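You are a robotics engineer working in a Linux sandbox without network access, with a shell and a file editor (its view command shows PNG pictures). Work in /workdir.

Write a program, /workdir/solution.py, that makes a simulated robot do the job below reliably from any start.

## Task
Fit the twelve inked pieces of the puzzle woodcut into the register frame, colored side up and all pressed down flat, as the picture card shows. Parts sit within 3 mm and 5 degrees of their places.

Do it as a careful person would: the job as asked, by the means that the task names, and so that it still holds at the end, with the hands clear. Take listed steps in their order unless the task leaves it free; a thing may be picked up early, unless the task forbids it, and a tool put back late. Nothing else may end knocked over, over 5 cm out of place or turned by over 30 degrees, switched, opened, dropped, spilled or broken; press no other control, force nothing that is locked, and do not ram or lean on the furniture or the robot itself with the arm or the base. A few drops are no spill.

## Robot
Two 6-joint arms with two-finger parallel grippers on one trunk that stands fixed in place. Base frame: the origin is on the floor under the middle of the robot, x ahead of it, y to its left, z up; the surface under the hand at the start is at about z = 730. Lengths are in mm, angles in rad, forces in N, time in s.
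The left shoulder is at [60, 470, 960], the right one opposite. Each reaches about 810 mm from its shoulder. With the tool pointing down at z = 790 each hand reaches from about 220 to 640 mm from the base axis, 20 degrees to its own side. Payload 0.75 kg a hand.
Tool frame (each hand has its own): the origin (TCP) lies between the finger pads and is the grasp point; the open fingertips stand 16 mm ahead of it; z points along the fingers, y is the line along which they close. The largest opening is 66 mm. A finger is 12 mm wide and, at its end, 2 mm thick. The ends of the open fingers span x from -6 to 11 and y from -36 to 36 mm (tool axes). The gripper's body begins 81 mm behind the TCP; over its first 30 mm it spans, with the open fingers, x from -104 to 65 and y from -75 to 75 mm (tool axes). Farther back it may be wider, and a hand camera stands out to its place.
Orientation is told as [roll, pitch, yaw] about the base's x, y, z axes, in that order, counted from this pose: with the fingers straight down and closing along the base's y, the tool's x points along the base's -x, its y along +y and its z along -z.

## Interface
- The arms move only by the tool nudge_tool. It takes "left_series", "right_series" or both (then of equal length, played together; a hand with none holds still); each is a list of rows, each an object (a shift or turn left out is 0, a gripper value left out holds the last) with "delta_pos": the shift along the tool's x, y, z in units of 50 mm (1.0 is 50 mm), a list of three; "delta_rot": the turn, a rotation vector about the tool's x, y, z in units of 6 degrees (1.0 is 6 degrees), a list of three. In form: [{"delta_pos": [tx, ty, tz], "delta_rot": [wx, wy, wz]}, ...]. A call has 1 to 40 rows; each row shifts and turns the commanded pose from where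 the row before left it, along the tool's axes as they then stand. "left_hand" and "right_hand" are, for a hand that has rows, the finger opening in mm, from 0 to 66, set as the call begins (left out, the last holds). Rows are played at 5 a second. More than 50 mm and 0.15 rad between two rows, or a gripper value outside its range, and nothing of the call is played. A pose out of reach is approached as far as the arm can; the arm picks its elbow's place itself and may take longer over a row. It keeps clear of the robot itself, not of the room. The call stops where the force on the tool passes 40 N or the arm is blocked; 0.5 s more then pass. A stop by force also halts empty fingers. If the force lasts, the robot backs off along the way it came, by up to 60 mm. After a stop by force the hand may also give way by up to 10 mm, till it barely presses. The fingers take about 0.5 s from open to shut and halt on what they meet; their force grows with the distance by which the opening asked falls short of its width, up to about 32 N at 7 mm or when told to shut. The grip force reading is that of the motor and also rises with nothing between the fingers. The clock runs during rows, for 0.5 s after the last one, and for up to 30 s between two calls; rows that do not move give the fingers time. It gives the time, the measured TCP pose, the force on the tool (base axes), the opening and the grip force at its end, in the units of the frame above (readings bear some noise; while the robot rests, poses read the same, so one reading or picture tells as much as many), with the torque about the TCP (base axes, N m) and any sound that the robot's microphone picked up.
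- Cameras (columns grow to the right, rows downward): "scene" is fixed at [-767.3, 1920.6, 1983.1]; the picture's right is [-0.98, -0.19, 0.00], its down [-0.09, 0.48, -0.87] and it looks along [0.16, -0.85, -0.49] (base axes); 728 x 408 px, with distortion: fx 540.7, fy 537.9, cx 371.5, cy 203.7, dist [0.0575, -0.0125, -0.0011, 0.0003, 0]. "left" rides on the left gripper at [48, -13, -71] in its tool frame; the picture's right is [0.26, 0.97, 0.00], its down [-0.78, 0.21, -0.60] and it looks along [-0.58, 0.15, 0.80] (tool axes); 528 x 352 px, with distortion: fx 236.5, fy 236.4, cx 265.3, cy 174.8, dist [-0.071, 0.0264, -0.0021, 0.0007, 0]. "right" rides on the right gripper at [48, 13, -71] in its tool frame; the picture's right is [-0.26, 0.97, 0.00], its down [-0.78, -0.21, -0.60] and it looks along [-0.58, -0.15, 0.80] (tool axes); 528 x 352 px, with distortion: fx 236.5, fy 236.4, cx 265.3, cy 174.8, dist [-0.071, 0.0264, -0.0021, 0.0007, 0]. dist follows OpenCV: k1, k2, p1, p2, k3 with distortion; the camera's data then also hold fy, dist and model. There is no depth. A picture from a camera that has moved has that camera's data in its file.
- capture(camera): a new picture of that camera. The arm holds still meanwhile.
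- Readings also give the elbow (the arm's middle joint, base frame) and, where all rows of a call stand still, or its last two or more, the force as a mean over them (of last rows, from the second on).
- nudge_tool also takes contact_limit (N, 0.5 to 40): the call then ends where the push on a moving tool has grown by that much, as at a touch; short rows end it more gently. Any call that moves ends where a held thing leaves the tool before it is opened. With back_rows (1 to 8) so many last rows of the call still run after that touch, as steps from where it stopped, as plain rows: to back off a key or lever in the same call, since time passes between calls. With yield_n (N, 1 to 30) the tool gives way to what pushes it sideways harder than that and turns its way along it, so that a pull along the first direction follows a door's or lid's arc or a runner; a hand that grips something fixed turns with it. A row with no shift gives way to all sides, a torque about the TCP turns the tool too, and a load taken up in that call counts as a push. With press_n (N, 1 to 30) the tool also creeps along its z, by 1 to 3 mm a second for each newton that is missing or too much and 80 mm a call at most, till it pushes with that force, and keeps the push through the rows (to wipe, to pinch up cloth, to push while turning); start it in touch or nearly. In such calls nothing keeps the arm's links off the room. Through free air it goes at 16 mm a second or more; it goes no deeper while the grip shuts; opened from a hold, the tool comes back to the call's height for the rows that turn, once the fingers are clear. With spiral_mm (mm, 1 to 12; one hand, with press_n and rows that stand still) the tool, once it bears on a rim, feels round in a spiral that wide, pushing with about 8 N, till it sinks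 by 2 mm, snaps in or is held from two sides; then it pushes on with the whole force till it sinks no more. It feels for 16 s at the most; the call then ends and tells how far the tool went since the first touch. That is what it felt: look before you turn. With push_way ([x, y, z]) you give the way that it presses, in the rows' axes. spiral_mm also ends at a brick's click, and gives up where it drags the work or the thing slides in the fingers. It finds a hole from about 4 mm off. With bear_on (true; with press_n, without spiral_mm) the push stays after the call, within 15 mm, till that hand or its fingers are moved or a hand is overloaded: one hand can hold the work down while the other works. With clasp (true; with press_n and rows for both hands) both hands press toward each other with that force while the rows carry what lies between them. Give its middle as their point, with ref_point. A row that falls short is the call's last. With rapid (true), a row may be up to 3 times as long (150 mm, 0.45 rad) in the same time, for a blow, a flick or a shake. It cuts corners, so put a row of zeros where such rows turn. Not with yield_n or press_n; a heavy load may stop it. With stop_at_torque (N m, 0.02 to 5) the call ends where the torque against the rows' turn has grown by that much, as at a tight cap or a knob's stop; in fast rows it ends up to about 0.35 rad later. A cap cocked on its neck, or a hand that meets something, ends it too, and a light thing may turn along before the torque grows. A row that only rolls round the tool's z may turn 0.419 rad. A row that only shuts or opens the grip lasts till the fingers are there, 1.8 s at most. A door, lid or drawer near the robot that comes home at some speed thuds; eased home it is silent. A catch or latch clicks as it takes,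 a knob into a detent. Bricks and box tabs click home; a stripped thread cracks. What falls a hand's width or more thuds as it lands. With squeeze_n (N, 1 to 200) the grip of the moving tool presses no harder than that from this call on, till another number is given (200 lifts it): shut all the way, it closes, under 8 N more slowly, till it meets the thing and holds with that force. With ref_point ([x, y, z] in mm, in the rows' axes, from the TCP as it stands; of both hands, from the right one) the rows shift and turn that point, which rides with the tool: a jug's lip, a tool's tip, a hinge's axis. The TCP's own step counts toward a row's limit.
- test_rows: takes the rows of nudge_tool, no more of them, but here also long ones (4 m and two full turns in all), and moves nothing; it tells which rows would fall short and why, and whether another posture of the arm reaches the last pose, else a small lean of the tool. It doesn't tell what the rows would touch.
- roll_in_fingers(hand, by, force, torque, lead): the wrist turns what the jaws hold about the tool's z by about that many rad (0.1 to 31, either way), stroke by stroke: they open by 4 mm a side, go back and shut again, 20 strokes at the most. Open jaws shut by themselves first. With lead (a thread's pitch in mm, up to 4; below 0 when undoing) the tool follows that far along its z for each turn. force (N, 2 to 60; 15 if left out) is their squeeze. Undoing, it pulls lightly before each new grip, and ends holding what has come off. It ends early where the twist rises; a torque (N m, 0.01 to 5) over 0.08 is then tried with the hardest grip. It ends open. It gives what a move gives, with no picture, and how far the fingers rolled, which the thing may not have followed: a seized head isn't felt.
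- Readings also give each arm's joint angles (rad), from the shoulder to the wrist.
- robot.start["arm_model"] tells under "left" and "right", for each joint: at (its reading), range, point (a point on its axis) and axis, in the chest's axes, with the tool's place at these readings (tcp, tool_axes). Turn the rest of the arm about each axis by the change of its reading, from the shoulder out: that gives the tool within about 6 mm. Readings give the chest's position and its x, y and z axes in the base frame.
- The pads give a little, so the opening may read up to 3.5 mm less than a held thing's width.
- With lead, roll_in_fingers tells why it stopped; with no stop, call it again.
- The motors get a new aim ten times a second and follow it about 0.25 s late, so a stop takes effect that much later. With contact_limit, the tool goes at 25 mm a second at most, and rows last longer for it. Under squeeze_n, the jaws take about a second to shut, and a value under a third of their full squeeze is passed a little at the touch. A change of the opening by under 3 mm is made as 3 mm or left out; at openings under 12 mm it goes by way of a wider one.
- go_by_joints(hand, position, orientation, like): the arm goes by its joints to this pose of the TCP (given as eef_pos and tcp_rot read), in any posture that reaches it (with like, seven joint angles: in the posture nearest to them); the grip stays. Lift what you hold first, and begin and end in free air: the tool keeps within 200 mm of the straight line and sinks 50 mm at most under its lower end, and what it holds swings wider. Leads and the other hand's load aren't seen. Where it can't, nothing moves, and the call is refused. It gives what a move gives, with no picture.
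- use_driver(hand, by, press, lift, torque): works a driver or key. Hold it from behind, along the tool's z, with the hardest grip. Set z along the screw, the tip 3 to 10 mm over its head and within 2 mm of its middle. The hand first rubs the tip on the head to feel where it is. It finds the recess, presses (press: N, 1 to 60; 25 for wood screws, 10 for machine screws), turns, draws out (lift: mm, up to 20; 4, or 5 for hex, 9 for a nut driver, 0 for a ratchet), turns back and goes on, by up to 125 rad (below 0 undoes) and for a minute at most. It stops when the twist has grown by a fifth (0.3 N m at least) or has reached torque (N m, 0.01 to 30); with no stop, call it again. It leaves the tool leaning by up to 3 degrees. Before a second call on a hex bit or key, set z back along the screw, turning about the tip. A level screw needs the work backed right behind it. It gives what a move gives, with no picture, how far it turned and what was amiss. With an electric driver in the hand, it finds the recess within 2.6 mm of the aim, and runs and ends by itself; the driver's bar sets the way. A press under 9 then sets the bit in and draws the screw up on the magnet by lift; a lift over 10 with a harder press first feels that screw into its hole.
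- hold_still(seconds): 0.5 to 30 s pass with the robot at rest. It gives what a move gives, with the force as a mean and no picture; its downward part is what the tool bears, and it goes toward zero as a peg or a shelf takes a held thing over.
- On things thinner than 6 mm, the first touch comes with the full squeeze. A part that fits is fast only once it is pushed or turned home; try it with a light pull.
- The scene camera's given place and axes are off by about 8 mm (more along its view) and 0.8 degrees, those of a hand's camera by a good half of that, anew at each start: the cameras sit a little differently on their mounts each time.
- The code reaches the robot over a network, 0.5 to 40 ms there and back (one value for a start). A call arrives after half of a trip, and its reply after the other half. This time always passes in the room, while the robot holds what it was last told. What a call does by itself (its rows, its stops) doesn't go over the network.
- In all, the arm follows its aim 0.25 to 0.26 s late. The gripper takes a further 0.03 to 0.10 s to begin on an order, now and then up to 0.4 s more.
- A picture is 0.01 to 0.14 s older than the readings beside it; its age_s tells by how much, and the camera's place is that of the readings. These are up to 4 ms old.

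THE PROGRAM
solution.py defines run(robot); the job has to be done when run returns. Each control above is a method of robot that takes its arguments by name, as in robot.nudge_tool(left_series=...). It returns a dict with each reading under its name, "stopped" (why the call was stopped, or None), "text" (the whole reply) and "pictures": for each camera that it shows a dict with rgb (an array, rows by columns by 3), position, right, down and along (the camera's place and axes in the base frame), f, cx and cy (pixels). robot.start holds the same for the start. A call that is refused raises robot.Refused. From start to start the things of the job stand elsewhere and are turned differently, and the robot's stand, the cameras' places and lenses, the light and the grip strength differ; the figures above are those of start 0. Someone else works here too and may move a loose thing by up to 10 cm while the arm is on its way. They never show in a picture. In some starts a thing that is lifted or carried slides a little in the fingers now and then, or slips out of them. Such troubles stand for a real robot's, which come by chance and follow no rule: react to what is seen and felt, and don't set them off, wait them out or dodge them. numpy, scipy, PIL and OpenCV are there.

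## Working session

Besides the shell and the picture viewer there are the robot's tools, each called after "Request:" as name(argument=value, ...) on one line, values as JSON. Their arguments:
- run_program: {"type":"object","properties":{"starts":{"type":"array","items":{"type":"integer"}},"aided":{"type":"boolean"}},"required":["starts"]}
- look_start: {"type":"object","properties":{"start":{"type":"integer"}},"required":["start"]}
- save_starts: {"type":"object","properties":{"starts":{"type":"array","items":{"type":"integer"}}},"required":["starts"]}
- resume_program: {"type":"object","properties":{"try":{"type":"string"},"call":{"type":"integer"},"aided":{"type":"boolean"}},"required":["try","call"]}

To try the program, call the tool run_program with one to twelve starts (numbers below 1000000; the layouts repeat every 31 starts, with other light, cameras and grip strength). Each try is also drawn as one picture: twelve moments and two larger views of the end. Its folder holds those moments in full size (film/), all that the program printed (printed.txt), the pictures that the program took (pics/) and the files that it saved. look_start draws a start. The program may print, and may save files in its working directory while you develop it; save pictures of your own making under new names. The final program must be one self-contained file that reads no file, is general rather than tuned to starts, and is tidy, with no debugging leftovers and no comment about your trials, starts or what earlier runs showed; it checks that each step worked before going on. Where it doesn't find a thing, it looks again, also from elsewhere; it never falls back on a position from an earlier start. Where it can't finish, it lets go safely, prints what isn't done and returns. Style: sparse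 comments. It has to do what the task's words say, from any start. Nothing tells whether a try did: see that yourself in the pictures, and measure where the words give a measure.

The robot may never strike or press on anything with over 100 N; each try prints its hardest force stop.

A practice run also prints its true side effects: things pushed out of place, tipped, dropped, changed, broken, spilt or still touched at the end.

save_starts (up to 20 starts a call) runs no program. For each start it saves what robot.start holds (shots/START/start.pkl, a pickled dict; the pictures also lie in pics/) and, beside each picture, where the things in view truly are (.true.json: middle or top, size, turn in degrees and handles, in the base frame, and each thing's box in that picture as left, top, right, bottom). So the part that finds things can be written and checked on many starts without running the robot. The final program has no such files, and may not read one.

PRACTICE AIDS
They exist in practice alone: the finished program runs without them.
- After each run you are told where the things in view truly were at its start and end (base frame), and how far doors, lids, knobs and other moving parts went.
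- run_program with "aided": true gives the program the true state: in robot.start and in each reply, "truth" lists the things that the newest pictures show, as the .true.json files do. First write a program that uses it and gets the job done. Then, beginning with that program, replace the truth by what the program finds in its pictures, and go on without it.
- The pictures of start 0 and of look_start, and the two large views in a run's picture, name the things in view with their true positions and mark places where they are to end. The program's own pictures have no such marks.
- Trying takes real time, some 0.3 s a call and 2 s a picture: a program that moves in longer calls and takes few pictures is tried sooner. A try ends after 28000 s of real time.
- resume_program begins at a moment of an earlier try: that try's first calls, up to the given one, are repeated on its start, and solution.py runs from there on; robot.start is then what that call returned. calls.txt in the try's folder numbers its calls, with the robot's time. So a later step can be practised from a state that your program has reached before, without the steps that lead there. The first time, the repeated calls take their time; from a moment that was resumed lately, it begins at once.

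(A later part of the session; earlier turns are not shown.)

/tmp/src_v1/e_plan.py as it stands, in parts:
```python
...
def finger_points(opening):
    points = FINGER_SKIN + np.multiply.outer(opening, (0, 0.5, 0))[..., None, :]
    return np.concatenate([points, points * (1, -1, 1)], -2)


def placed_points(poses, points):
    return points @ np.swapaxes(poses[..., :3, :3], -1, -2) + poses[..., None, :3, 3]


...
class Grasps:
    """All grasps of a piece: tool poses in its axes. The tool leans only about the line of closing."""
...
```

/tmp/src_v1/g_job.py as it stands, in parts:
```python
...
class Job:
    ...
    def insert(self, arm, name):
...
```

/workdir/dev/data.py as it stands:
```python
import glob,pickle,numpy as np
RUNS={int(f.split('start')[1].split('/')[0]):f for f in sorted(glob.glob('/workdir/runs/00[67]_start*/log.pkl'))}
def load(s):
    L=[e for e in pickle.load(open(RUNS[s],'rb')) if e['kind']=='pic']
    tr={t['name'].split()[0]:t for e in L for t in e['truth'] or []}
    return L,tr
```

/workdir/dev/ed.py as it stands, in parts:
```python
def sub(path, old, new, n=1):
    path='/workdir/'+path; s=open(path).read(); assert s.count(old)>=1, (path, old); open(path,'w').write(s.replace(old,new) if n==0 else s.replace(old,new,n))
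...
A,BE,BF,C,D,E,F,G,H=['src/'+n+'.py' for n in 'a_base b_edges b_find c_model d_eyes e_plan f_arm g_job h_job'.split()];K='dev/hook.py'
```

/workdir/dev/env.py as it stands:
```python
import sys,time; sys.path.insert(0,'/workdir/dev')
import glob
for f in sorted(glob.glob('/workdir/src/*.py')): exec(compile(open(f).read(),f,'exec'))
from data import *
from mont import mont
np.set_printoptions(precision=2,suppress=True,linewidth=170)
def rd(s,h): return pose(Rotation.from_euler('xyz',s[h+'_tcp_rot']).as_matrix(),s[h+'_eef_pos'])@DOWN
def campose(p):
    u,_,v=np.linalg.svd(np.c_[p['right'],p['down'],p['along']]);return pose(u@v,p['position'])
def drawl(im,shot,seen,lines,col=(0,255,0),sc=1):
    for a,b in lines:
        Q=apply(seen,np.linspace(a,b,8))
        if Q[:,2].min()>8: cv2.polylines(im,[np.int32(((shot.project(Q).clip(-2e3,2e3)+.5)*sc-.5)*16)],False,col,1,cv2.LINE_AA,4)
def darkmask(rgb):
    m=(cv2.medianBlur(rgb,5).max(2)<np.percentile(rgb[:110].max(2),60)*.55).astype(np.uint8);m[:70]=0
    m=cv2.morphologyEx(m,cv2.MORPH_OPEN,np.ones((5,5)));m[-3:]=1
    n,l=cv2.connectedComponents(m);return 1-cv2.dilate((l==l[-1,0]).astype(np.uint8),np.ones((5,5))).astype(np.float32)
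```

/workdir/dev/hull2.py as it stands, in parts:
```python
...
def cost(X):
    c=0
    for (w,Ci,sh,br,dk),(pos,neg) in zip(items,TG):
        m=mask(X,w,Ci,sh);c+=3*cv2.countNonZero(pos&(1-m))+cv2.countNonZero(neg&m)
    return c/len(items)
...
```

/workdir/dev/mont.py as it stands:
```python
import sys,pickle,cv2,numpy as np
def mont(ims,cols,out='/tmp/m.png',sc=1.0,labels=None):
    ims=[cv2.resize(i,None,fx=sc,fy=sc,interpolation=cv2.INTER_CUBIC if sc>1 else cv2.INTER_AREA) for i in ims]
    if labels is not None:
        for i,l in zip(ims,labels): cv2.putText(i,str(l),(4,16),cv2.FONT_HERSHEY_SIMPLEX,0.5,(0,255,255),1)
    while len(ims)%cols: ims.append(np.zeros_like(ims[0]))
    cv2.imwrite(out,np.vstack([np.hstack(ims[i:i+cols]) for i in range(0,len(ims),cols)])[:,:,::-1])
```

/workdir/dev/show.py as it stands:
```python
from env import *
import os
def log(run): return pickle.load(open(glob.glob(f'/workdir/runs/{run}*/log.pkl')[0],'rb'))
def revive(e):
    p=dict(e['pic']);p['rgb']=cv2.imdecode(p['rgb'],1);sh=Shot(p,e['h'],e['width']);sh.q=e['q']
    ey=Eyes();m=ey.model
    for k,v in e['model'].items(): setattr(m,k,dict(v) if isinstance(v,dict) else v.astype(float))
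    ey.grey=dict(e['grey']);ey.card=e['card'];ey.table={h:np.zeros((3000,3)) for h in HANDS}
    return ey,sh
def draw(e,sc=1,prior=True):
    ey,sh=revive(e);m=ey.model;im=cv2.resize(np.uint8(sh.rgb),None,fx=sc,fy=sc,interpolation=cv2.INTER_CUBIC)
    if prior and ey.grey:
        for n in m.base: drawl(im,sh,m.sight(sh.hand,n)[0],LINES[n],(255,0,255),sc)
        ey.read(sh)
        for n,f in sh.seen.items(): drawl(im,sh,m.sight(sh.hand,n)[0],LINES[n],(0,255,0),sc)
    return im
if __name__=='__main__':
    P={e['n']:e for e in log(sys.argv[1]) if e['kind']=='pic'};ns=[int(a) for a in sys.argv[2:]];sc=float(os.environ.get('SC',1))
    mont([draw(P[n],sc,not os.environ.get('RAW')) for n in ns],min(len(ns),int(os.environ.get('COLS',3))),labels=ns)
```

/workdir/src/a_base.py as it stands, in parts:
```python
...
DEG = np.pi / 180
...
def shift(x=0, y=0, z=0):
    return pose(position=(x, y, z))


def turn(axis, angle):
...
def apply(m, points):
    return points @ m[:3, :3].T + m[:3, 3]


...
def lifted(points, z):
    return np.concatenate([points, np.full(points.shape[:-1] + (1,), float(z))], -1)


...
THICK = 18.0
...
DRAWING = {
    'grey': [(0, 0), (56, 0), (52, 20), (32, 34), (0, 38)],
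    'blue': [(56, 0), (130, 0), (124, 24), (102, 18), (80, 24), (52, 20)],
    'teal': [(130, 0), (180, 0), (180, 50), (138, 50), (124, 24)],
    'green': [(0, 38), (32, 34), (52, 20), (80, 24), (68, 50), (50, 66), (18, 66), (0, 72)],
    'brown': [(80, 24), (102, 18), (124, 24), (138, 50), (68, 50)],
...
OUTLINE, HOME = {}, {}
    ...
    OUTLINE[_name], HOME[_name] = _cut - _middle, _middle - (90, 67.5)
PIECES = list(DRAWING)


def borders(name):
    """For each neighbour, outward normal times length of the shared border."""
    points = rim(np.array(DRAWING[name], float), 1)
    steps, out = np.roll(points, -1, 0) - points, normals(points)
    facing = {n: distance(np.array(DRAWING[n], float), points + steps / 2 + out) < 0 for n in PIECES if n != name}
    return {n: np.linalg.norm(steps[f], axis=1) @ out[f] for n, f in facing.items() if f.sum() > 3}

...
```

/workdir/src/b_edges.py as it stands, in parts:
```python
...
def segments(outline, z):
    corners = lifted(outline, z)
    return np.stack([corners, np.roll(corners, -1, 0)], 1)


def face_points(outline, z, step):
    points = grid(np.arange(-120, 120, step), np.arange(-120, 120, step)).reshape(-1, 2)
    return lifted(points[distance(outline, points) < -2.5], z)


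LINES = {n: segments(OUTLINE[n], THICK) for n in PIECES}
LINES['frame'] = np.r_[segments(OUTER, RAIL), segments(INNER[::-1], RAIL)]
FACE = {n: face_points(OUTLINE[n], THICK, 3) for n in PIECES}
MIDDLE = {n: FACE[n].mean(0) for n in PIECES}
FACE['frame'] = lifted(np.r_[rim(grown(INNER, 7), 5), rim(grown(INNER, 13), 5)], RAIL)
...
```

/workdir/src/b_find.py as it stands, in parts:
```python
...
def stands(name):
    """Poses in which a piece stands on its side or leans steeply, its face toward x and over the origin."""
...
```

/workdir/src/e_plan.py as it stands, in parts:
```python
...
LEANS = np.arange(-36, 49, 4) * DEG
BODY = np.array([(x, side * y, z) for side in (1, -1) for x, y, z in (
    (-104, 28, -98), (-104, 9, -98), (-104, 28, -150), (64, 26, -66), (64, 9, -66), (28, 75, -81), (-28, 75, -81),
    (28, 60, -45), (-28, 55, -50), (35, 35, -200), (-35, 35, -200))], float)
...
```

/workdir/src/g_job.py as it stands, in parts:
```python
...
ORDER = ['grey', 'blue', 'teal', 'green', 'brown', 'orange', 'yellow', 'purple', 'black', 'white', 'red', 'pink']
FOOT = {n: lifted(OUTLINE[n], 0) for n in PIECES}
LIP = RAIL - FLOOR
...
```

View /workdir/runs/044_start23/film.png

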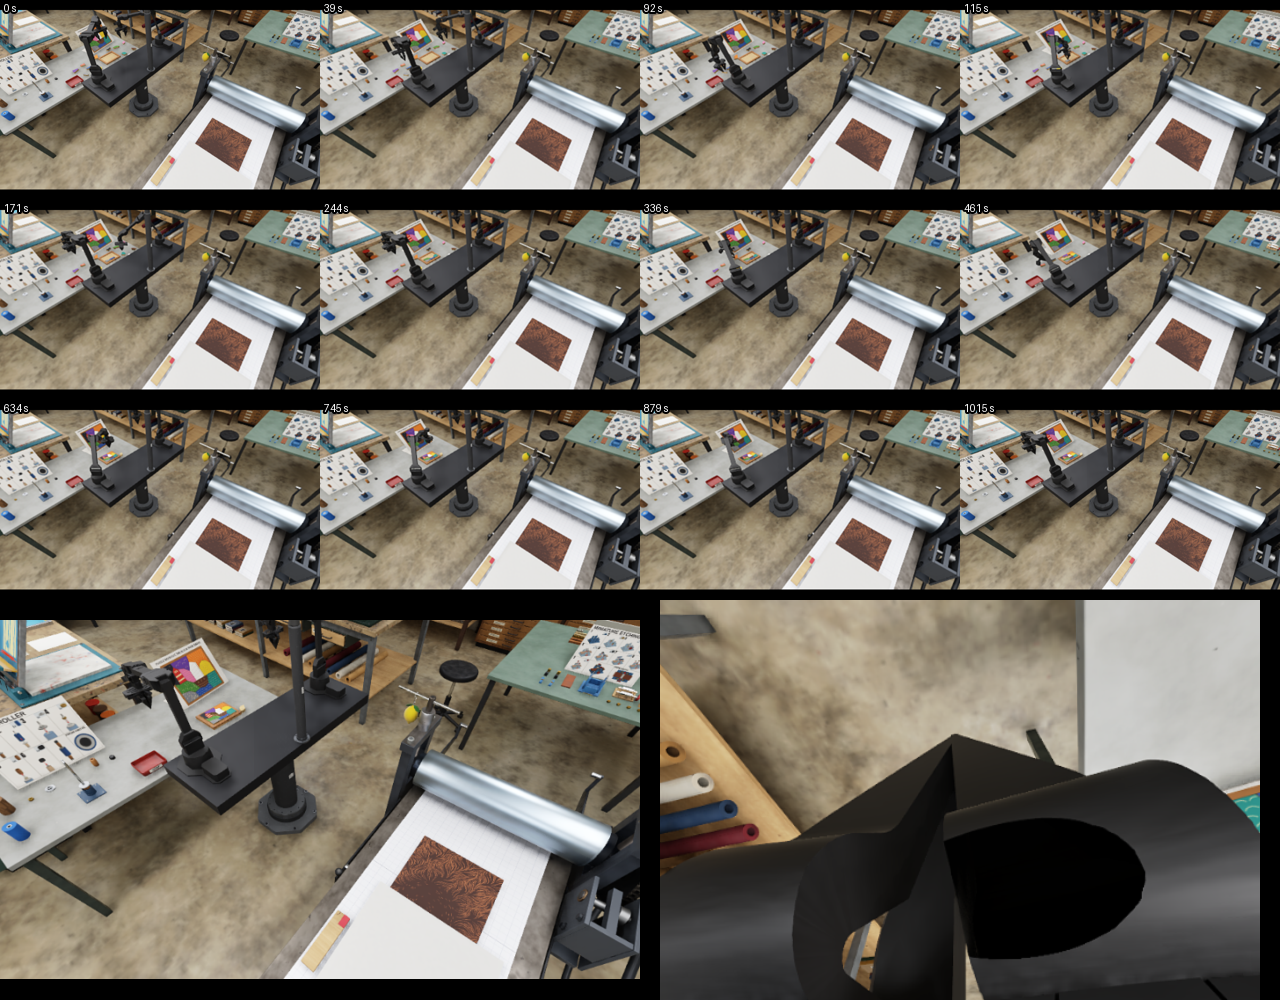

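```bash
cd /workdir && ls runs/044_start23 runs/044_start23/film; ls runs/044_start23/pics | wc -l; ls runs/044_start23/pics | tail -5; grep -n -i "go_by_joints\|stop" runs/044_start23/calls.txt | cut -c1-200; tail -5 runs/044_start23/calls.txt | cut -c1-300; cat dev/m2.py
```

```text
runs/044_start23:
calls.txt
film
film.png
pics
printed.txt
solution.py

runs/044_start23/film:
00_0s.png
01_39s.png
02_92s.png
03_115s.png
04_171s.png
05_244s.png
06_336s.png
07_461s.png
08_634s.png
09_745s.png
10_879s.png
11_1015s.png
454
691_left.png
697_left.json
697_left.png
703_left.json
703_left.png
1:1 2.5 s go_by_joints
2:2 3.5 s go_by_joints
123:123 172.9 s go_by_joints
172:172 245.4 s go_by_joints
412:412 627.3 s go_by_joints
428:428 655.3 s go_by_joints
646 1006.9 s nudge_tool
647 1008.6 s nudge_tool
648 1011.0 s nudge_tool
649 1011.0 s capture
650 1015.4 s nudge_tool
from show import *
ims=[];lab=[]
for a in sys.argv[1:]:
    run,ns=a.split(':');P={e['n']:e for e in log(run) if e['kind']=='pic'}
    for n in ns.split(','): ims.append(draw(P[int(n)],float(os.environ.get('SC',1)),not os.environ.get('RAW')));lab.append(run[-2:]+':'+n)
mont(ims,min(len(ims),int(os.environ.get('COLS',3))),labels=lab)
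```

```bash
cd /workdir && ls runs/044_start23/pics/*.png | xargs -n1 basename | tr '\n' ' ' | cut -c1400-4000; echo; sed -n 400,440p runs/044_start23/calls.txt | tr '\n' ';'; cat dev/show.py
```

```text
left.png 346_left.png 348_left.png 353_left.png 355_left.png 357_left.png 359_left.png 362_left.png 368_left.png 370_left.png 377_left.png 379_left.png 389_left.png 391_left.png 393_left.png 397_left.png 399_left.png 404_left.png 407_left.png 412_left.png 414_left.png 416_left.png 420_left.png 422_left.png 426_left.png 430_right.png 435_right.png 438_right.png 445_right.png 449_left.png 454_left.png 459_left.png 461_left.png 464_left.png 466_left.png 468_left.png 470_left.png 476_right.png 478_right.png 481_right.png 484_left.png 486_left.png 488_left.png 490_left.png 492_left.png 495_left.png 497_left.png 499_left.png 501_left.png 503_left.png 505_left.png 507_left.png 509_left.png 511_left.png 513_left.png 515_left.png 517_left.png 519_left.png 521_left.png 523_left.png 526_left.png 528_left.png 530_left.png 532_left.png 534_left.png 537_right.png 539_right.png 541_right.png 543_right.png 545_right.png 547_right.png 549_right.png 551_right.png 554_right.png 556_right.png 558_right.png 560_right.png 562_right.png 564_right.png 566_right.png 569_left.png 571_left.png 574_left.png 576_left.png 578_left.png 580_left.png 582_left.png 584_left.png 586_left.png 588_left.png 590_left.png 592_left.png 594_left.png 596_left.png 598_left.png 600_left.png 602_left.png 604_left.png 607_left.png 609_left.png 611_left.png 613_left.png 615_left.png 617_left.png 619_left.png 622_right.png 624_right.png 626_right.png 628_right.png 630_right.png 632_right.png 635_left.png 642_left.png 648_left.png 654_left.png 660_left.png 666_left.png 672_left.png 679_left.png 685_left.png 691_left.png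 697_left.png 703_left.png 

400 600.7 s capture;401 605.6 s nudge_tool;402 614.1 s nudge_tool;403 616.3 s nudge_tool;404 616.3 s capture;405 618.1 s nudge_tool;406 619.7 s nudge_tool;407 621.0 s nudge_tool;408 622.9 s nudge_tool;409 622.9 s capture;410 625.7 s nudge_tool;411 626.5 s nudge_tool;412 627.3 s go_by_joints;413 629.0 s nudge_tool;414 629.0 s capture;415 631.5 s nudge_tool;416 631.5 s capture;417 634.2 s nudge_tool;418 634.2 s capture;419 637.4 s nudge_tool;420 637.4 s capture;421 640.8 s nudge_tool;422 640.8 s capture;423 643.5 s nudge_tool;424 643.5 s capture;425 652.5 s nudge_tool;426 653.9 s nudge_tool;427 654.6 s nudge_tool;428 655.3 s go_by_joints;429 660.2 s nudge_tool;430 660.3 s capture;431 666.3 s nudge_tool;432 666.4 s capture;433 670.2 s nudge_tool;434 670.2 s capture;435 678.2 s nudge_tool;436 685.2 s nudge_tool;437 685.2 s capture;438 689.2 s nudge_tool;439 689.2 s capture;440 695.6 s nudge_tool;from env import *
import os
def log(run): return pickle.load(open(glob.glob(f'/workdir/runs/{run}*/log.pkl')[0],'rb'))
def revive(e):
    p=dict(e['pic']);p['rgb']=cv2.imdecode(p['rgb'],1);sh=Shot(p,e['h'],e['width']);sh.q=e['q']
    ey=Eyes();m=ey.model
    for k,v in e['model'].items(): setattr(m,k,dict(v) if isinstance(v,dict) else v.astype(float))
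    ey.grey=dict(e['grey']);ey.card=e['card'];ey.table={h:np.zeros((3000,3)) for h in HANDS}
    return ey,sh
def draw(e,sc=1,prior=True):
    ey,sh=revive(e);m=ey.model;im=cv2.resize(np.uint8(sh.rgb),None,fx=sc,fy=sc,interpolation=cv2.INTER_CUBIC)
    if prior and ey.grey:
        for n in m.base: drawl(im,sh,m.sight(sh.hand,n)[0],LINES[n],(255,0,255),sc)
        ey.read(sh)
        for n,f in sh.seen.items(): drawl(im,sh,m.sight(sh.hand,n)[0],LINES[n],(0,255,0),sc)
    return im
if __name__=='__main__':
    P={e['n']:e for e in log(sys.argv[1]) if e['kind']=='pic'};ns=[int(a) for a in sys.argv[2:]];sc=float(os.environ.get('SC',1))
    mont([draw(P[n],sc,not os.environ.get('RAW')) for n in ns],min(len(ns),int(os.environ.get('COLS',3))),labels=ns)
```

```bash
cd /workdir && cat > dev/m3.py <<'E'
import sys,glob,cv2,numpy as np,os
run=sys.argv[1];ims=[]
for n in sys.argv[2:]:
    f=glob.glob(f'/workdir/runs/{run}/pics/{int(n):03d}_*.png')[0];im=cv2.imread(f);cv2.putText(im,os.path.basename(f),(5,15),0,0.5,(0,0,255),1);ims.append(im)
c=int(os.environ.get('COLS',3))
while len(ims)%c: ims.append(ims[0]*0)
cv2.imwrite('/tmp/m.png',np.vstack([np.hstack(ims[i:i+c]) for i in range(0,len(ims),c)]))
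E
python dev/m3.py 044_start23 438 445 449 454 459 461 464 466 468 470 476 478
```

```text
(no output)
```

View /tmp/m.png

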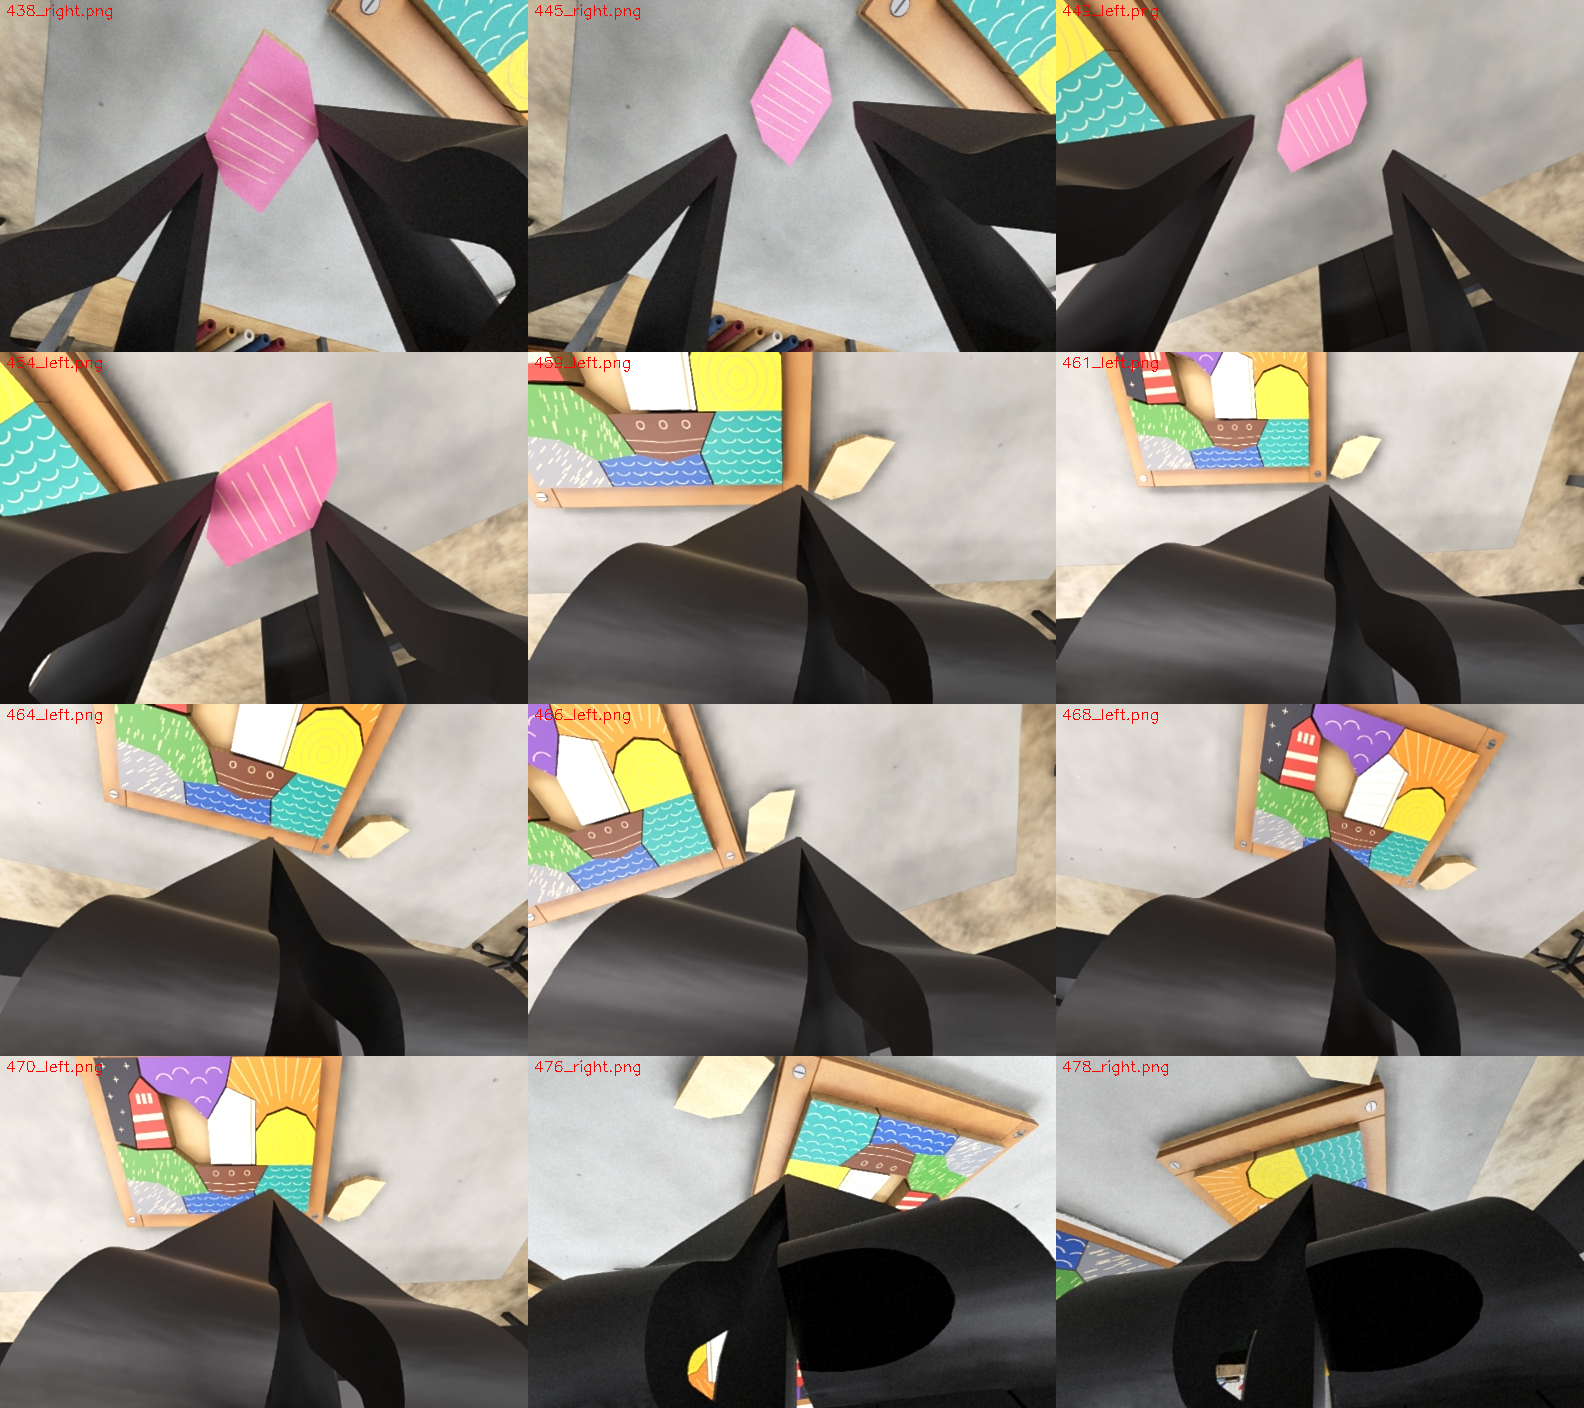

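```bash
cd /workdir && cp -r src /workdir/dev/src_v1 && ls dev && cat dev/hook.py dev/resume.py dev/x_go.py dev/env.py dev/ed.py
```

```text
Cs0.pkl
Cs1.pkl
W0.pkl
ba0.py
boot.pkl
boot.py
build.sh
card.png
card.py
card2.py
cardH.pkl
cardU.pkl
col.py
data.py
ed.py
env.py
ev.sh
far.pkl
fin.sh
finger.pkl
finger.py
fit0.py
frames.pkl
fric.py
fric_an.py
fric_an2.py
geo.py
hook.py
hull.py
hull2.py
kfit.py
kin.py
lay1.pkl
lay11.pkl
lay13.pkl
lay15.pkl
lay16.pkl
lay17.pkl
lay18.pkl
lay19.pkl
lay2.pkl
lay3.pkl
lay4.pkl
lay5.pkl
lay6.pkl
lay7.pkl
lay8.pkl
lay9.pkl
m2.py
m3.py
mk_far.py
mk_surv.py
mont.py
n.sh
plot.py
pred_left.pkl
pred_right.pkl
res.txt
resume.py
show.py
src_v1
survey.py
survey2.py
t_444.py
t_444b.py
t_all.py
t_card.py
t_cor.py
t_dbg.py
t_edge.py
t_entry.py
t_far.py
t_far2.py
t_far3.py
t_far4.py
t_fing.py
t_fit.py
t_fp.py
t_fric.py
t_fric2.py
t_fric3.py
t_g6.py
t_give.py
t_gr.py
t_grey.py
t_grey2.py
t_home.py
t_j.py
t_j2.py
t_j3.py
t_jit.py
t_jit2.py
t_jit3.py
t_jit4.py
t_lag.py
t_lag2.py
t_lag3.py
t_lay.py
t_lp.py
t_moves.py
t_noise.py
t_plan.py
t_plan2.py
t_play.py
t_q.py
t_rec.py
t_reg.py
t_seq.py
t_st.py
t_st2.py
t_stand.py
t_surv.py
t_sv.py
t_tau.py
t_way.py
t_where.py
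t_x.py
x_body.py
x_drag.py
x_drag2.py
x_go.py
x_jit.py
x_noise.py
x_res.py
x_stand.py
x_sweep.py


# ---- development hooks (not in the final file)
import pickle, time, traceback, copy
np.set_printoptions(precision=1, suppress=True, linewidth=170, sign=" ")
LOG = []; TRUTH = {}; DEV = dict(pics=0, calls=0, clock=0)
class Tap:
    def __init__(s, r): s.r = r; s.start = r.start; s.Refused = r.Refused
    def __getattr__(s, k):
        f = getattr(s.r, k)
        def g(**a):
            out = f(**a); DEV['calls'] += 1
            DEV['clock'] = out.get('clock', DEV['clock'])
            DEV['truth'] = {t['name'].split()[0]: t for t in out.get('truth') or []}
            if k == 'capture': DEV['pic'] = out['pictures'][a['camera']]; DEV['pics'] += 1; TRUTH.update(DEV['truth'])
            else:
                DEV['reply'] = {x: y for x, y in out.items() if x not in ('truth', 'pictures')}
                if out['stopped'] or 'reach' in out['text']: say('!!', out['stopped'], [l for l in out['text'].split('\n') if 'reach' in l])
            return out
        return g
def say(*a):
    with open('notes.txt', 'a') as f: print(f"[{DEV['calls']} p{DEV['pics']} {DEV['clock']:.0f}s]", *a, file=f)
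def wrap_method(cls, name, after=None, before=None):
    f = getattr(cls, name)
    def g(self, *a, **k):
        pre = before(self, *a, **k) if before else None
        out = f(self, *a, **k)
        if after: after(self, out, pre, *a, **k)
        return out
    setattr(cls, name, g)
def six(m): return np.r_[m[:3, 3], twist(m)[3:] / DEG]
def _shot(arm, shot, pre):
    p = dict(DEV['pic']); p['rgb'] = cv2.imencode('.png', p['rgb'], [cv2.IMWRITE_PNG_COMPRESSION, 1])[1]
    m = arm.model
    LOG.append(dict(kind='pic', n=DEV['pics'], call=DEV['calls'], h=arm.hand, pic=p, q=arm.q, width=arm.width, truth=DEV['truth'],
                    model=dict(x=m.x.copy(), cov=m.cov.astype(np.float32), q=dict(m.q), base=dict(m.base), holder=dict(m.holder), mount=m.mount),
                    grey=dict(DEV['job'].eyes.grey), card=DEV['job'].eyes.card))
wrap_method(Arm, 'shoot', _shot)
def _play(arm, out, pre, path, free=True):
    LOG.append(dict(kind='play', call=DEV['calls'], h=arm.hand, start=pre[0], lead=pre[1], path=np.array(path), free=free, aim=arm.aim, q=arm.q, s=DEV['reply']))
wrap_method(Arm, 'play', _play, lambda arm, *a, **k: (arm.q, arm.lead.copy()))
wrap_method(Arm, 'slide', lambda arm, out, pre, tool, free=True, *a, **k: say('    slide', '' if free else 'C', 'by', apply(tool, TIP) - pre, 'err', arm.error(tool), 'F', DEV['reply'][arm.hand + '_ft_force']), lambda arm, *a, **k: apply(arm.tool(), TIP))
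wrap_method(Arm, 'travel', lambda arm, out, pre, tool, *a: say('    travel', arm.hand, 'err', arm.error(tool), 'q', arm.q.round(2).tolist()))
wrap_method(Arm, 'grip', lambda arm, out, pre, o: say('    grip', round(o, 1), '->', arm.width, DEV['reply'][arm.hand + '_grip_force']))
def _look(job, shot, pre):
    LOG[-1]['after'] = {n: job.model.where(n) for n in job.model.base}
    say('  look', shot.hand, 'seen', ' '.join(shot.seen), '| missed', {n: round(float(v), 2) for n, v in shot.missed.items()})
wrap_method(Job, 'look', _look)
def tr(n):
    t = DEV['truth'].get(n)
    return '' if not t else f"true {np.array(t['centre'])} yaw {t['yaw']} tilt {t.get('tilt')}"
def at(job, n):
    if n not in job.model.base: return 'unknown'
    return f"off {six(job.offset(n))}" if job.on_frame(n) else f"at {six(job.model.where(n))}"
wrap_method(Job, 'check_hold', lambda job, out, pre, name: say('  hold', name, 'change', six(inverse(pre) @ job.model.where(name)), at(job, name), tr(name)), lambda job, name: job.model.where(name))
for _k in ('refit', 'find_tipped', 'find_standing'): wrap_method(Eyes, _k, lambda e, out, pre, shot, name, *a, _k=_k: say('  ' + _k, name, out))
wrap_method(Job, 'enter', lambda job, out, pre, name, way, slope, move: say('  IN' if out else '  OUT', name, 'way', round(np.arctan2(way[1], way[0]) / DEG) if slope else 'flat', move, 'room', pre, at(job, name), 'foot', round(job.foot_height(name), 1)), lambda job, name, *a: round(float(job.room_for(name)), 1))
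def _plan(job, out, pre, name, *a):
    if out is None: return say('PLAN', name, None)
    h, g, st = out[:3]; G = job.grasps[name]
    say('PLAN', name, h, 'g', g, 'cost', G.cost[g].round(1), 'w', G.width[g].round(1), 'lean', round(LEANS[g % len(LEANS)] / DEG), at(job, name), 'stage', None if st is None else st[:2, 3])
wrap_method(Job, 'plan', _plan)
wrap_method(Job, 'release', lambda job, out, pre, name, *a: say('  RELEASED', name, at(job, name), 'unsure' * (name in job.unsure), tr(name), *[f'TIPPED {n} {t["tilt"]}' for n, t in DEV['truth'].items() if n in PIECES and t.get('tilt', 0) > 2]))
wrap_method(Job, 'release', None, lambda job, name, *a: say('  letting', name, at(job, name)))
wrap_method(Job, 'spot', lambda job, out, pre, shot, name, *a: say('  SPOT', name, out, at(job, name), tr(name)))
wrap_method(Job, 'check_place', lambda job, out, pre, name: say('  place' if out else '  MOVED', name, at(job, name), tr(name)))
wrap_method(Job, 'locate', lambda job, out, pre, name: say('  located', name, at(job, name), tr(name)))
wrap_method(Job, 'press', None, lambda job, name: say('PRESS', name, at(job, name)))
wrap_method(Job, 'shove', lambda job, out, pre, name, hand, tool, p, o, move, *a: say('  shoved', name, 'by', job.model.where(name)[:3, 3] - pre if name in job.model.base else None, at(job, name), 'unsure' * (name in job.unsure), *[f'TIPPED {n} {t["tilt"]}' for n, t in DEV['truth'].items() if n in PIECES and t.get('tilt', 0) > 2]),
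            lambda job, name, hand, tool, p, o, move, *a: (say('SHOVE', name, hand, move, at(job, name)), job.model.where(name)[:3, 3])[1])
wrap_method(Job, 'way_home', lambda job, out, pre, name, goal, stay: say('  way_home', name, at(job, name), 'goal', goal, bool(out)))
def _guard(f):
    def g(self, *a, **k):
        try: return f(self, *a, **k)
        except Trouble: raise
        except Exception:
            say('EXCEPTION', traceback.format_exc()); raise
    return g
for _k in ('handle', 'press', 'centre', 'work', 'recover'): setattr(Job, _k, _guard(getattr(Job, _k)))
wrap_method(Job, 'drag', lambda job, out, pre, name, *a: say('  dragged', at(job, name), tr(name)), lambda job, name, hand, tool, move: say('DRAG', name, hand, move, at(job, name), 'tip', apply(tool, TIP), 'z', tool[:3, 2] * 10))
wrap_method(Job, 'put_aside', None, lambda job, name: say('ASIDE', name))
wrap_method(Job, 'survey', lambda job, *a: say('SURVEY: missing', [n for n in BODIES if n not in job.model.base]))
Trouble.__init__ = lambda s, m: (Exception.__init__(s, m), say('TROUBLE', m))[0]
_init = Job.__init__
def _job_init(self, robot): DEV['job'] = self; _init(self, robot)
Job.__init__ = _job_init
_run = run
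def run(robot):
    t0 = time.process_time()
    try:
        _run(Tap(robot))
    except Exception:
        print(traceback.format_exc()[-700:]); say(traceback.format_exc())
    job = DEV['job']
    if 'frame' in job.model.base:
        for n in PIECES:
            if n in job.model.base: say('end', n, at(job, n))
    ev = [l.split('] ')[1].split()[0] for l in open('notes.txt') if '] ' in l and l.startswith('[')]
    print({k: v for k, v in Counter(ev).items() if k.isupper()}, 'inside', sum(map(job.inside, PIECES)))
    print('clock', DEV['clock'], 'calls', DEV['calls'], 'pics', DEV['pics'], 'cpu', round(time.process_time() - t0))
    pickle.dump(LOG, open('log.pkl', 'wb'))

# ---- resume harness: RES = (run folder, call)
def revive_job(robot, folder, call):
    L = [e for e in pickle.load(open(f'/workdir/runs/{folder}/log.pkl', 'rb')) if e['call'] <= call]
    pic = [e for e in L if e['kind'] == 'pic'][-1]
    st = dict(robot.start); st['pictures'] = {h: [e for e in L if e['kind'] == 'pic' and e['h'] == h][-1]['pic'] for h in HANDS}
    tap = Tap(robot); tap.start = st
    job = Job(tap); m = job.model
    for k, v in pic['model'].items(): setattr(m, k, dict(v) if isinstance(v, dict) else v.astype(float))
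    job.eyes.grey = dict(pic['grey']); job.eyes.card = pic['card']; job.eyes.table = {h: np.zeros((3000, 3), np.float32) for h in HANDS}
    for h, arm in job.arms.items():
        p = [e for e in L if e['kind'] == 'play' and e['h'] == h][-1]
        arm.aim, arm.lead = p['aim'], p['lead'].copy(); arm.doubt *= 0.2; arm.note(st)
        arm.opening = 0.0 if arm.width < 3 or h in m.holder.values() else arm.width
    job.arm = job.arms[pic['h']]; job.mounted = set(HANDS)
    job.look()
    return job
def offs(job, tag=''):
    say('OFFS', tag, ' '.join('%s %.1f %.1f |' % (n[:3], *job.offset(n)[:2, 3]) for n in PIECES))
def run(robot):
    folder, call, name = RES
    job = revive_job(robot, folder, call)
    job.unsure.add(name)
    for _ in range(8):
        job.attempt(job.handle, name); job.tries[name] += 1
        if job.inside(name) and name not in job.unsure: break
    print(name, at(job, name))
    pickle.dump(LOG, open('log.pkl', 'wb'))
import sys,time; sys.path.insert(0,'/workdir/dev')
import glob
for f in sorted(glob.glob('/workdir/src/*.py')): exec(compile(open(f).read(),f,'exec'))
from data import *
from mont import mont
np.set_printoptions(precision=2,suppress=True,linewidth=170)
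def rd(s,h): return pose(Rotation.from_euler('xyz',s[h+'_tcp_rot']).as_matrix(),s[h+'_eef_pos'])@DOWN
def campose(p):
    u,_,v=np.linalg.svd(np.c_[p['right'],p['down'],p['along']]);return pose(u@v,p['position'])
def drawl(im,shot,seen,lines,col=(0,255,0),sc=1):
    for a,b in lines:
        Q=apply(seen,np.linspace(a,b,8))
        if Q[:,2].min()>8: cv2.polylines(im,[np.int32(((shot.project(Q).clip(-2e3,2e3)+.5)*sc-.5)*16)],False,col,1,cv2.LINE_AA,4)
def darkmask(rgb):
    m=(cv2.medianBlur(rgb,5).max(2)<np.percentile(rgb[:110].max(2),60)*.55).astype(np.uint8);m[:70]=0
    m=cv2.morphologyEx(m,cv2.MORPH_OPEN,np.ones((5,5)));m[-3:]=1
    n,l=cv2.connectedComponents(m);return 1-cv2.dilate((l==l[-1,0]).astype(np.uint8),np.ones((5,5))).astype(np.float32)
def sub(path, old, new, n=1):
    path='/workdir/'+path; s=open(path).read(); assert s.count(old)>=1, (path, old); open(path,'w').write(s.replace(old,new) if n==0 else s.replace(old,new,n))
def between(path, a, b, new):
    path='/workdir/'+path; s=open(path).read(); i=s.index(a); j=s.index(b,i) if b else len(s); open(path,'w').write(s[:i]+new+s[j:])
A,BE,BF,C,D,E,F,G,H=['src/'+n+'.py' for n in 'a_base b_edges b_find c_model d_eyes e_plan f_arm g_job h_job'.split()];K='dev/hook.py'
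```

```bash
cd /workdir && for s in 20 21 22 23 24; do echo -n "$s: "; grep go_by_joints runs/044_start$s/calls.txt | cut -d' ' -f1 | tr '\n' ' '; echo; done; cat runs/044_start23/pics/459_left.json; ls dev/x_*; cat dev/fin.sh
```

```text
20: 1 2 
21: 1 2 
22: 1 2 
23: 1 2 123 172 412 428 
24: 1 2 
{"position": [415.9, -3.4, 934.2], "right": [0.0161, -0.9992, 0.0389], "down": [-0.8854, 0.0038, 0.4647], "along": [-0.4645, -0.0418, -0.8846], "f": 236.5, "cx": 265.3, "cy": 174.8, "fy": 236.4, "dist": [-0.071, 0.0264, -0.0021, 0.0007, 0], "model": "radial", "age_s": 0.043}dev/x_body.py
dev/x_drag.py
dev/x_drag2.py
dev/x_go.py
dev/x_jit.py
dev/x_noise.py
dev/x_res.py
dev/x_stand.py
dev/x_sweep.py
#!/bin/bash
for d in /workdir/runs/$1*; do echo -n "$(basename $d) "; grep -E "^\[.*\] end" $d/notes.txt | sed -E 's/.*end //; s/off//; s/\[/ /; s/\]//' | awk '{r=sqrt($2*$2+$3*$3); if(r>m){m=r;n=$1}; y=$7<0?-$7:$7; if(y>w)w=y; if($4>z)z=$4} END {printf "max off %.1f %s yaw %.1f z %.1f\n", m,n,w,z}'; done
```

```bash
cd /workdir && cat > /tmp/e1.py <<'E'
import sys; sys.path.insert(0,'/workdir/dev')
from ed import *
sub(A,"""PIECES = list(DRAWING)
""","""PIECES = list(DRAWING)

# A piece that lies face down counts as a body of its own, with the bare back as its face.
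OVER = shift(z=THICK) @ turn(1, np.pi)
BACKS = [n + '-back' for n in PIECES]
REVERSE = dict(zip(PIECES + BACKS, BACKS + PIECES))
for _name in PIECES:
    OUTLINE[REVERSE[_name]], HOME[REVERSE[_name]] = OUTLINE[_name][::-1] * (-1, 1), HOME[_name]
""")
sub(BE,"LINES = {n: segments(OUTLINE[n], THICK) for n in PIECES}","LINES = {n: segments(OUTLINE[n], THICK) for n in OUTLINE}")
sub(BE,"FACE = {n: face_points(OUTLINE[n], THICK, 3) for n in PIECES}","FACE = {n: face_points(OUTLINE[n], THICK, 3) for n in OUTLINE}")
sub(BE,"MIDDLE = {n: FACE[n].mean(0) for n in PIECES}","MIDDLE = {n: FACE[n].mean(0) for n in OUTLINE}")
sub(G,"FOOT = {n: lifted(OUTLINE[n], 0) for n in PIECES}","FOOT = {n: lifted(OUTLINE[n], 0) for n in OUTLINE}")
E
python /tmp/e1.py; cat > dev/t_flip.py <<'E'
from env import *
for n in BACKS:
    t=time.time();G=Grasps(n);t=time.time()-t
    S=np.array(list(stands(n)))[::3]
    pick=placed_points(G.tool,BODY)[...,2].min(-1)
    out=[]
    for i,s in enumerate(S):
        tools=s@G.tool
        body=placed_points(tools,BODY)[...,2].min(-1)
        fing=placed_points(tools,finger_points(G.opening))[...,2].min(-1)
        m=np.minimum(pick,body); m[fing<2]=-99
        foot=apply(s,FOOT[n]); low=foot[foot[:,2]<0.1][:,1]
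        g=(m-1.5*G.cost).argmax()
        out.append('[h%.0f mg%.0f cl%.0f c%.1f l%d n%d]'%(apply(s,MIDDLE[n])[2],min(-low.min(),low.max()),m[g],G.cost[g],round(LEANS[g%len(LEANS)]/DEG),(m>20).sum()))
    print(n,len(G.cost),round(t,1),*out)
E
export OMP_NUM_THREADS=1 OPENBLAS_NUM_THREADS=1; python dev/t_flip.py
```

```text
grey-back 924 0.1 [h18 mg5 cl27 c3.3 l-36 n8] [h18 mg4 cl18 c8.0 l48 n0] [h16 mg24 cl17 c2.8 l-36 n3] [h24 mg16 cl30 c2.1 l-36 n21]
blue-back 704 0.1 [h14 mg10 cl-99 c1.3 l0 n0] [h36 mg5 cl52 c5.5 l-32 n83] [h10 mg34 cl-99 c1.3 l0 n0] [h35 mg3 cl52 c7.0 l-32 n65]
teal-back 1232 0.1 [h26 mg14 cl31 c3.6 l-36 n30] [h25 mg16 cl39 c4.6 l-36 n37] [h25 mg24 cl39 c2.4 l-36 n35] [h24 mg24 cl37 c8.4 l-36 n24] [h29 mg7 cl42 c3.6 l-36 n62]
green-back 748 0.1 [h21 mg10 cl5 c13.7 l48 n0] [h23 mg4 cl-1 c8.0 l48 n0] [h19 mg22 cl-99 c1.0 l0 n0] [h37 mg8 cl42 c2.9 l-36 n85]
brown-back 616 0.1 [h13 mg34 cl-99 c0.9 l0 n0] [h25 mg0 cl32 c5.5 l-36 n21] [h17 mg5 cl-99 c0.9 l0 n0] [h17 mg4 cl-99 c0.9 l0 n0] [h25 mg2 cl34 c5.5 l-36 n21]
yellow-back 924 0.1 [h26 mg7 cl20 c4.9 l-36 n10] [h26 mg9 cl31 c2.5 l-36 n21] [h26 mg9 cl30 c2.5 l-36 n21] [h26 mg7 cl23 c4.6 l-36 n8] [h27 mg9 cl41 c5.8 l-36 n34] [h21 mg27 cl27 c3.2 l-36 n9] [h27 mg9 cl41 c5.8 l-36 n32]
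white-back 748 0.1 [h23 mg4 cl18 c12.2 l48 n0] [h31 mg8 cl41 c3.6 l-36 n62] [h20 mg25 cl-99 c0.0 l0 n0] [h28 mg20 cl34 c1.3 l-36 n38] [h22 mg10 cl-99 c0.0 l0 n0]
pink-back 880 0.1 [h19 mg6 cl22 c13.4 l48 n1] [h18 mg10 cl24 c10.2 l48 n3] [h19 mg4 cl23 c12.8 l48 n1] [h17 mg11 cl24 c10.2 l48 n1]
red-back 704 0.1 [h13 mg20 cl23 c8.8 l48 n1] [h23 mg16 cl34 c3.5 l-36 n24] [h13 mg20 cl23 c8.8 l48 n1]
black-back 572 0.1 [h28 mg13 cl42 c3.2 l-36 n48] [h15 mg20 cl-99 c0.6 l0 n0] [h37 mg1 cl49 c6.0 l-32 n62] [h13 mg28 cl-99 c0.6 l0 n0]
purple-back 484 0.1 [h26 mg13 cl36 c6.7 l-36 n26] [h20 mg19 cl-99 c2.8 l0 n0] [h17 mg35 cl-99 c2.8 l0 n0]
orange-back 616 0.1 [h33 mg19 cl43 c5.9 l-32 n60] [h35 mg20 cl24 c8.0 l48 n1] [h37 mg17 cl26 c5.9 l-36 n17] [h42 mg7 cl52 c4.4 l-32 n53] [h19 mg33 cl42 c5.0 l-36 n22]
```

```bash
cd /workdir && cat > /tmp/c.py <<'E'
import cv2,numpy as np
def hsv(n,pts,tab):
    import glob
    im=cv2.imread(glob.glob(f'/workdir/runs/044_start23/pics/{n}_*.png')[0])[...,::-1].astype(np.float32)
    g=np.median(im[tab[1]-8:tab[1]+8,tab[0]-8:tab[0]+8].reshape(-1,3),0)
    for k,(x,y) in pts.items():
        c=np.median(im[y-2:y+3,x-2:x+3].reshape(-1,3),0)
        print(n,k,c,g,cv2.cvtColor(np.float32(c/g)[None,None],cv2.COLOR_RGB2HSV)[0,0].round(2))
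hsv(459,{'back':(325,115),'side':(318,88),'hole':(80,25),'rail':(268,80)},(450,100))
hsv(461,{'back':(298,105),'hole':(138,35),'rail':(262,80)},(400,100))
hsv(468,{'back':(392,172),'hole':(278,80),'rail':(205,80)},(100,100))
hsv(476,{'back':(195,35),'rail':(255,60)},(80,80))
hsv(478,{'back':(290,10),'rail':(200,85)},(420,80))
E
python /tmp/c.py; cat dev/x_stand.py
```

```text
459 back [255. 243. 198.] [207. 203. 195.] [50.34  0.18  1.23]
459 side [162. 132.  94.] [207. 203. 195.] [33.58  0.38  0.78]
459 hole [255. 223. 171.] [207. 203. 195.] [37.46  0.29  1.23]
459 rail [227. 163. 101.] [207. 203. 195.] [29.55  0.53  1.1 ]
461 back [255. 254. 209.] [215.  210.5 203. ] [66.98  0.15  1.21]
461 hole [255. 229. 174.] [215.  210.5 203. ] [42.09  0.28  1.19]
461 rail [241. 178. 115.] [215.  210.5 203. ] [30.2   0.49  1.12]
468 back [255. 238. 200.] [220. 215. 208.] [44.17  0.17  1.16]
468 hole [240. 207. 152.] [220. 215. 208.] [38.66  0.33  1.09]
468 rail [138. 197. 112.] [220. 215. 208.] [105.9    0.41   0.92]
476 back [254. 254. 223.] [216. 218. 219.] [55.89  0.13  1.18]
476 rail [246. 209. 169.] [216. 218. 219.] [30.56  0.32  1.14]
478 back [235. 225. 194.] [177. 179. 178.] [42.16  0.18  1.33]
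478 rail [207. 160. 106.] [177. 179. 178.] [31.19  0.49  1.17]
def run(robot):
    job = revive_job(robot, '030_start508', 77)
    m = job.model; last = m.where('blue'); m.forget('blue')
    shot = job.inspect(apply(last, MIDDLE['blue']), 90, WAYS[0])
    job.eyes.find_standing(shot, 'blue', last[:2, 3], 110)
    hand, tool, point, out, move = job.way_over('blue', job.arm.hand)
    print(hand, point, out, apply(tool, TIP), tool[:3, 2], tool[:3, 1])
    arm = job.use(hand); back = shift(*STANDOFF * out)
    tool = shift(z=DZ) @ tool
    job.go(shift(z=HOVER + 12) @ back @ tool); job.look()
    arm.slide(shift(z=17) @ back @ tool); arm.push(back @ tool, DOWNWARD, 2.5, 2)
    for s, z in PATH:
        arm.slide(shift(*(-s * out + (0, 0, z))) @ tool, False); job.arm.shoot(); print(s, apply(arm.tool(), TIP), tr('blue'))
    arm.rise(40); job.look(); print(tr('blue'))
```

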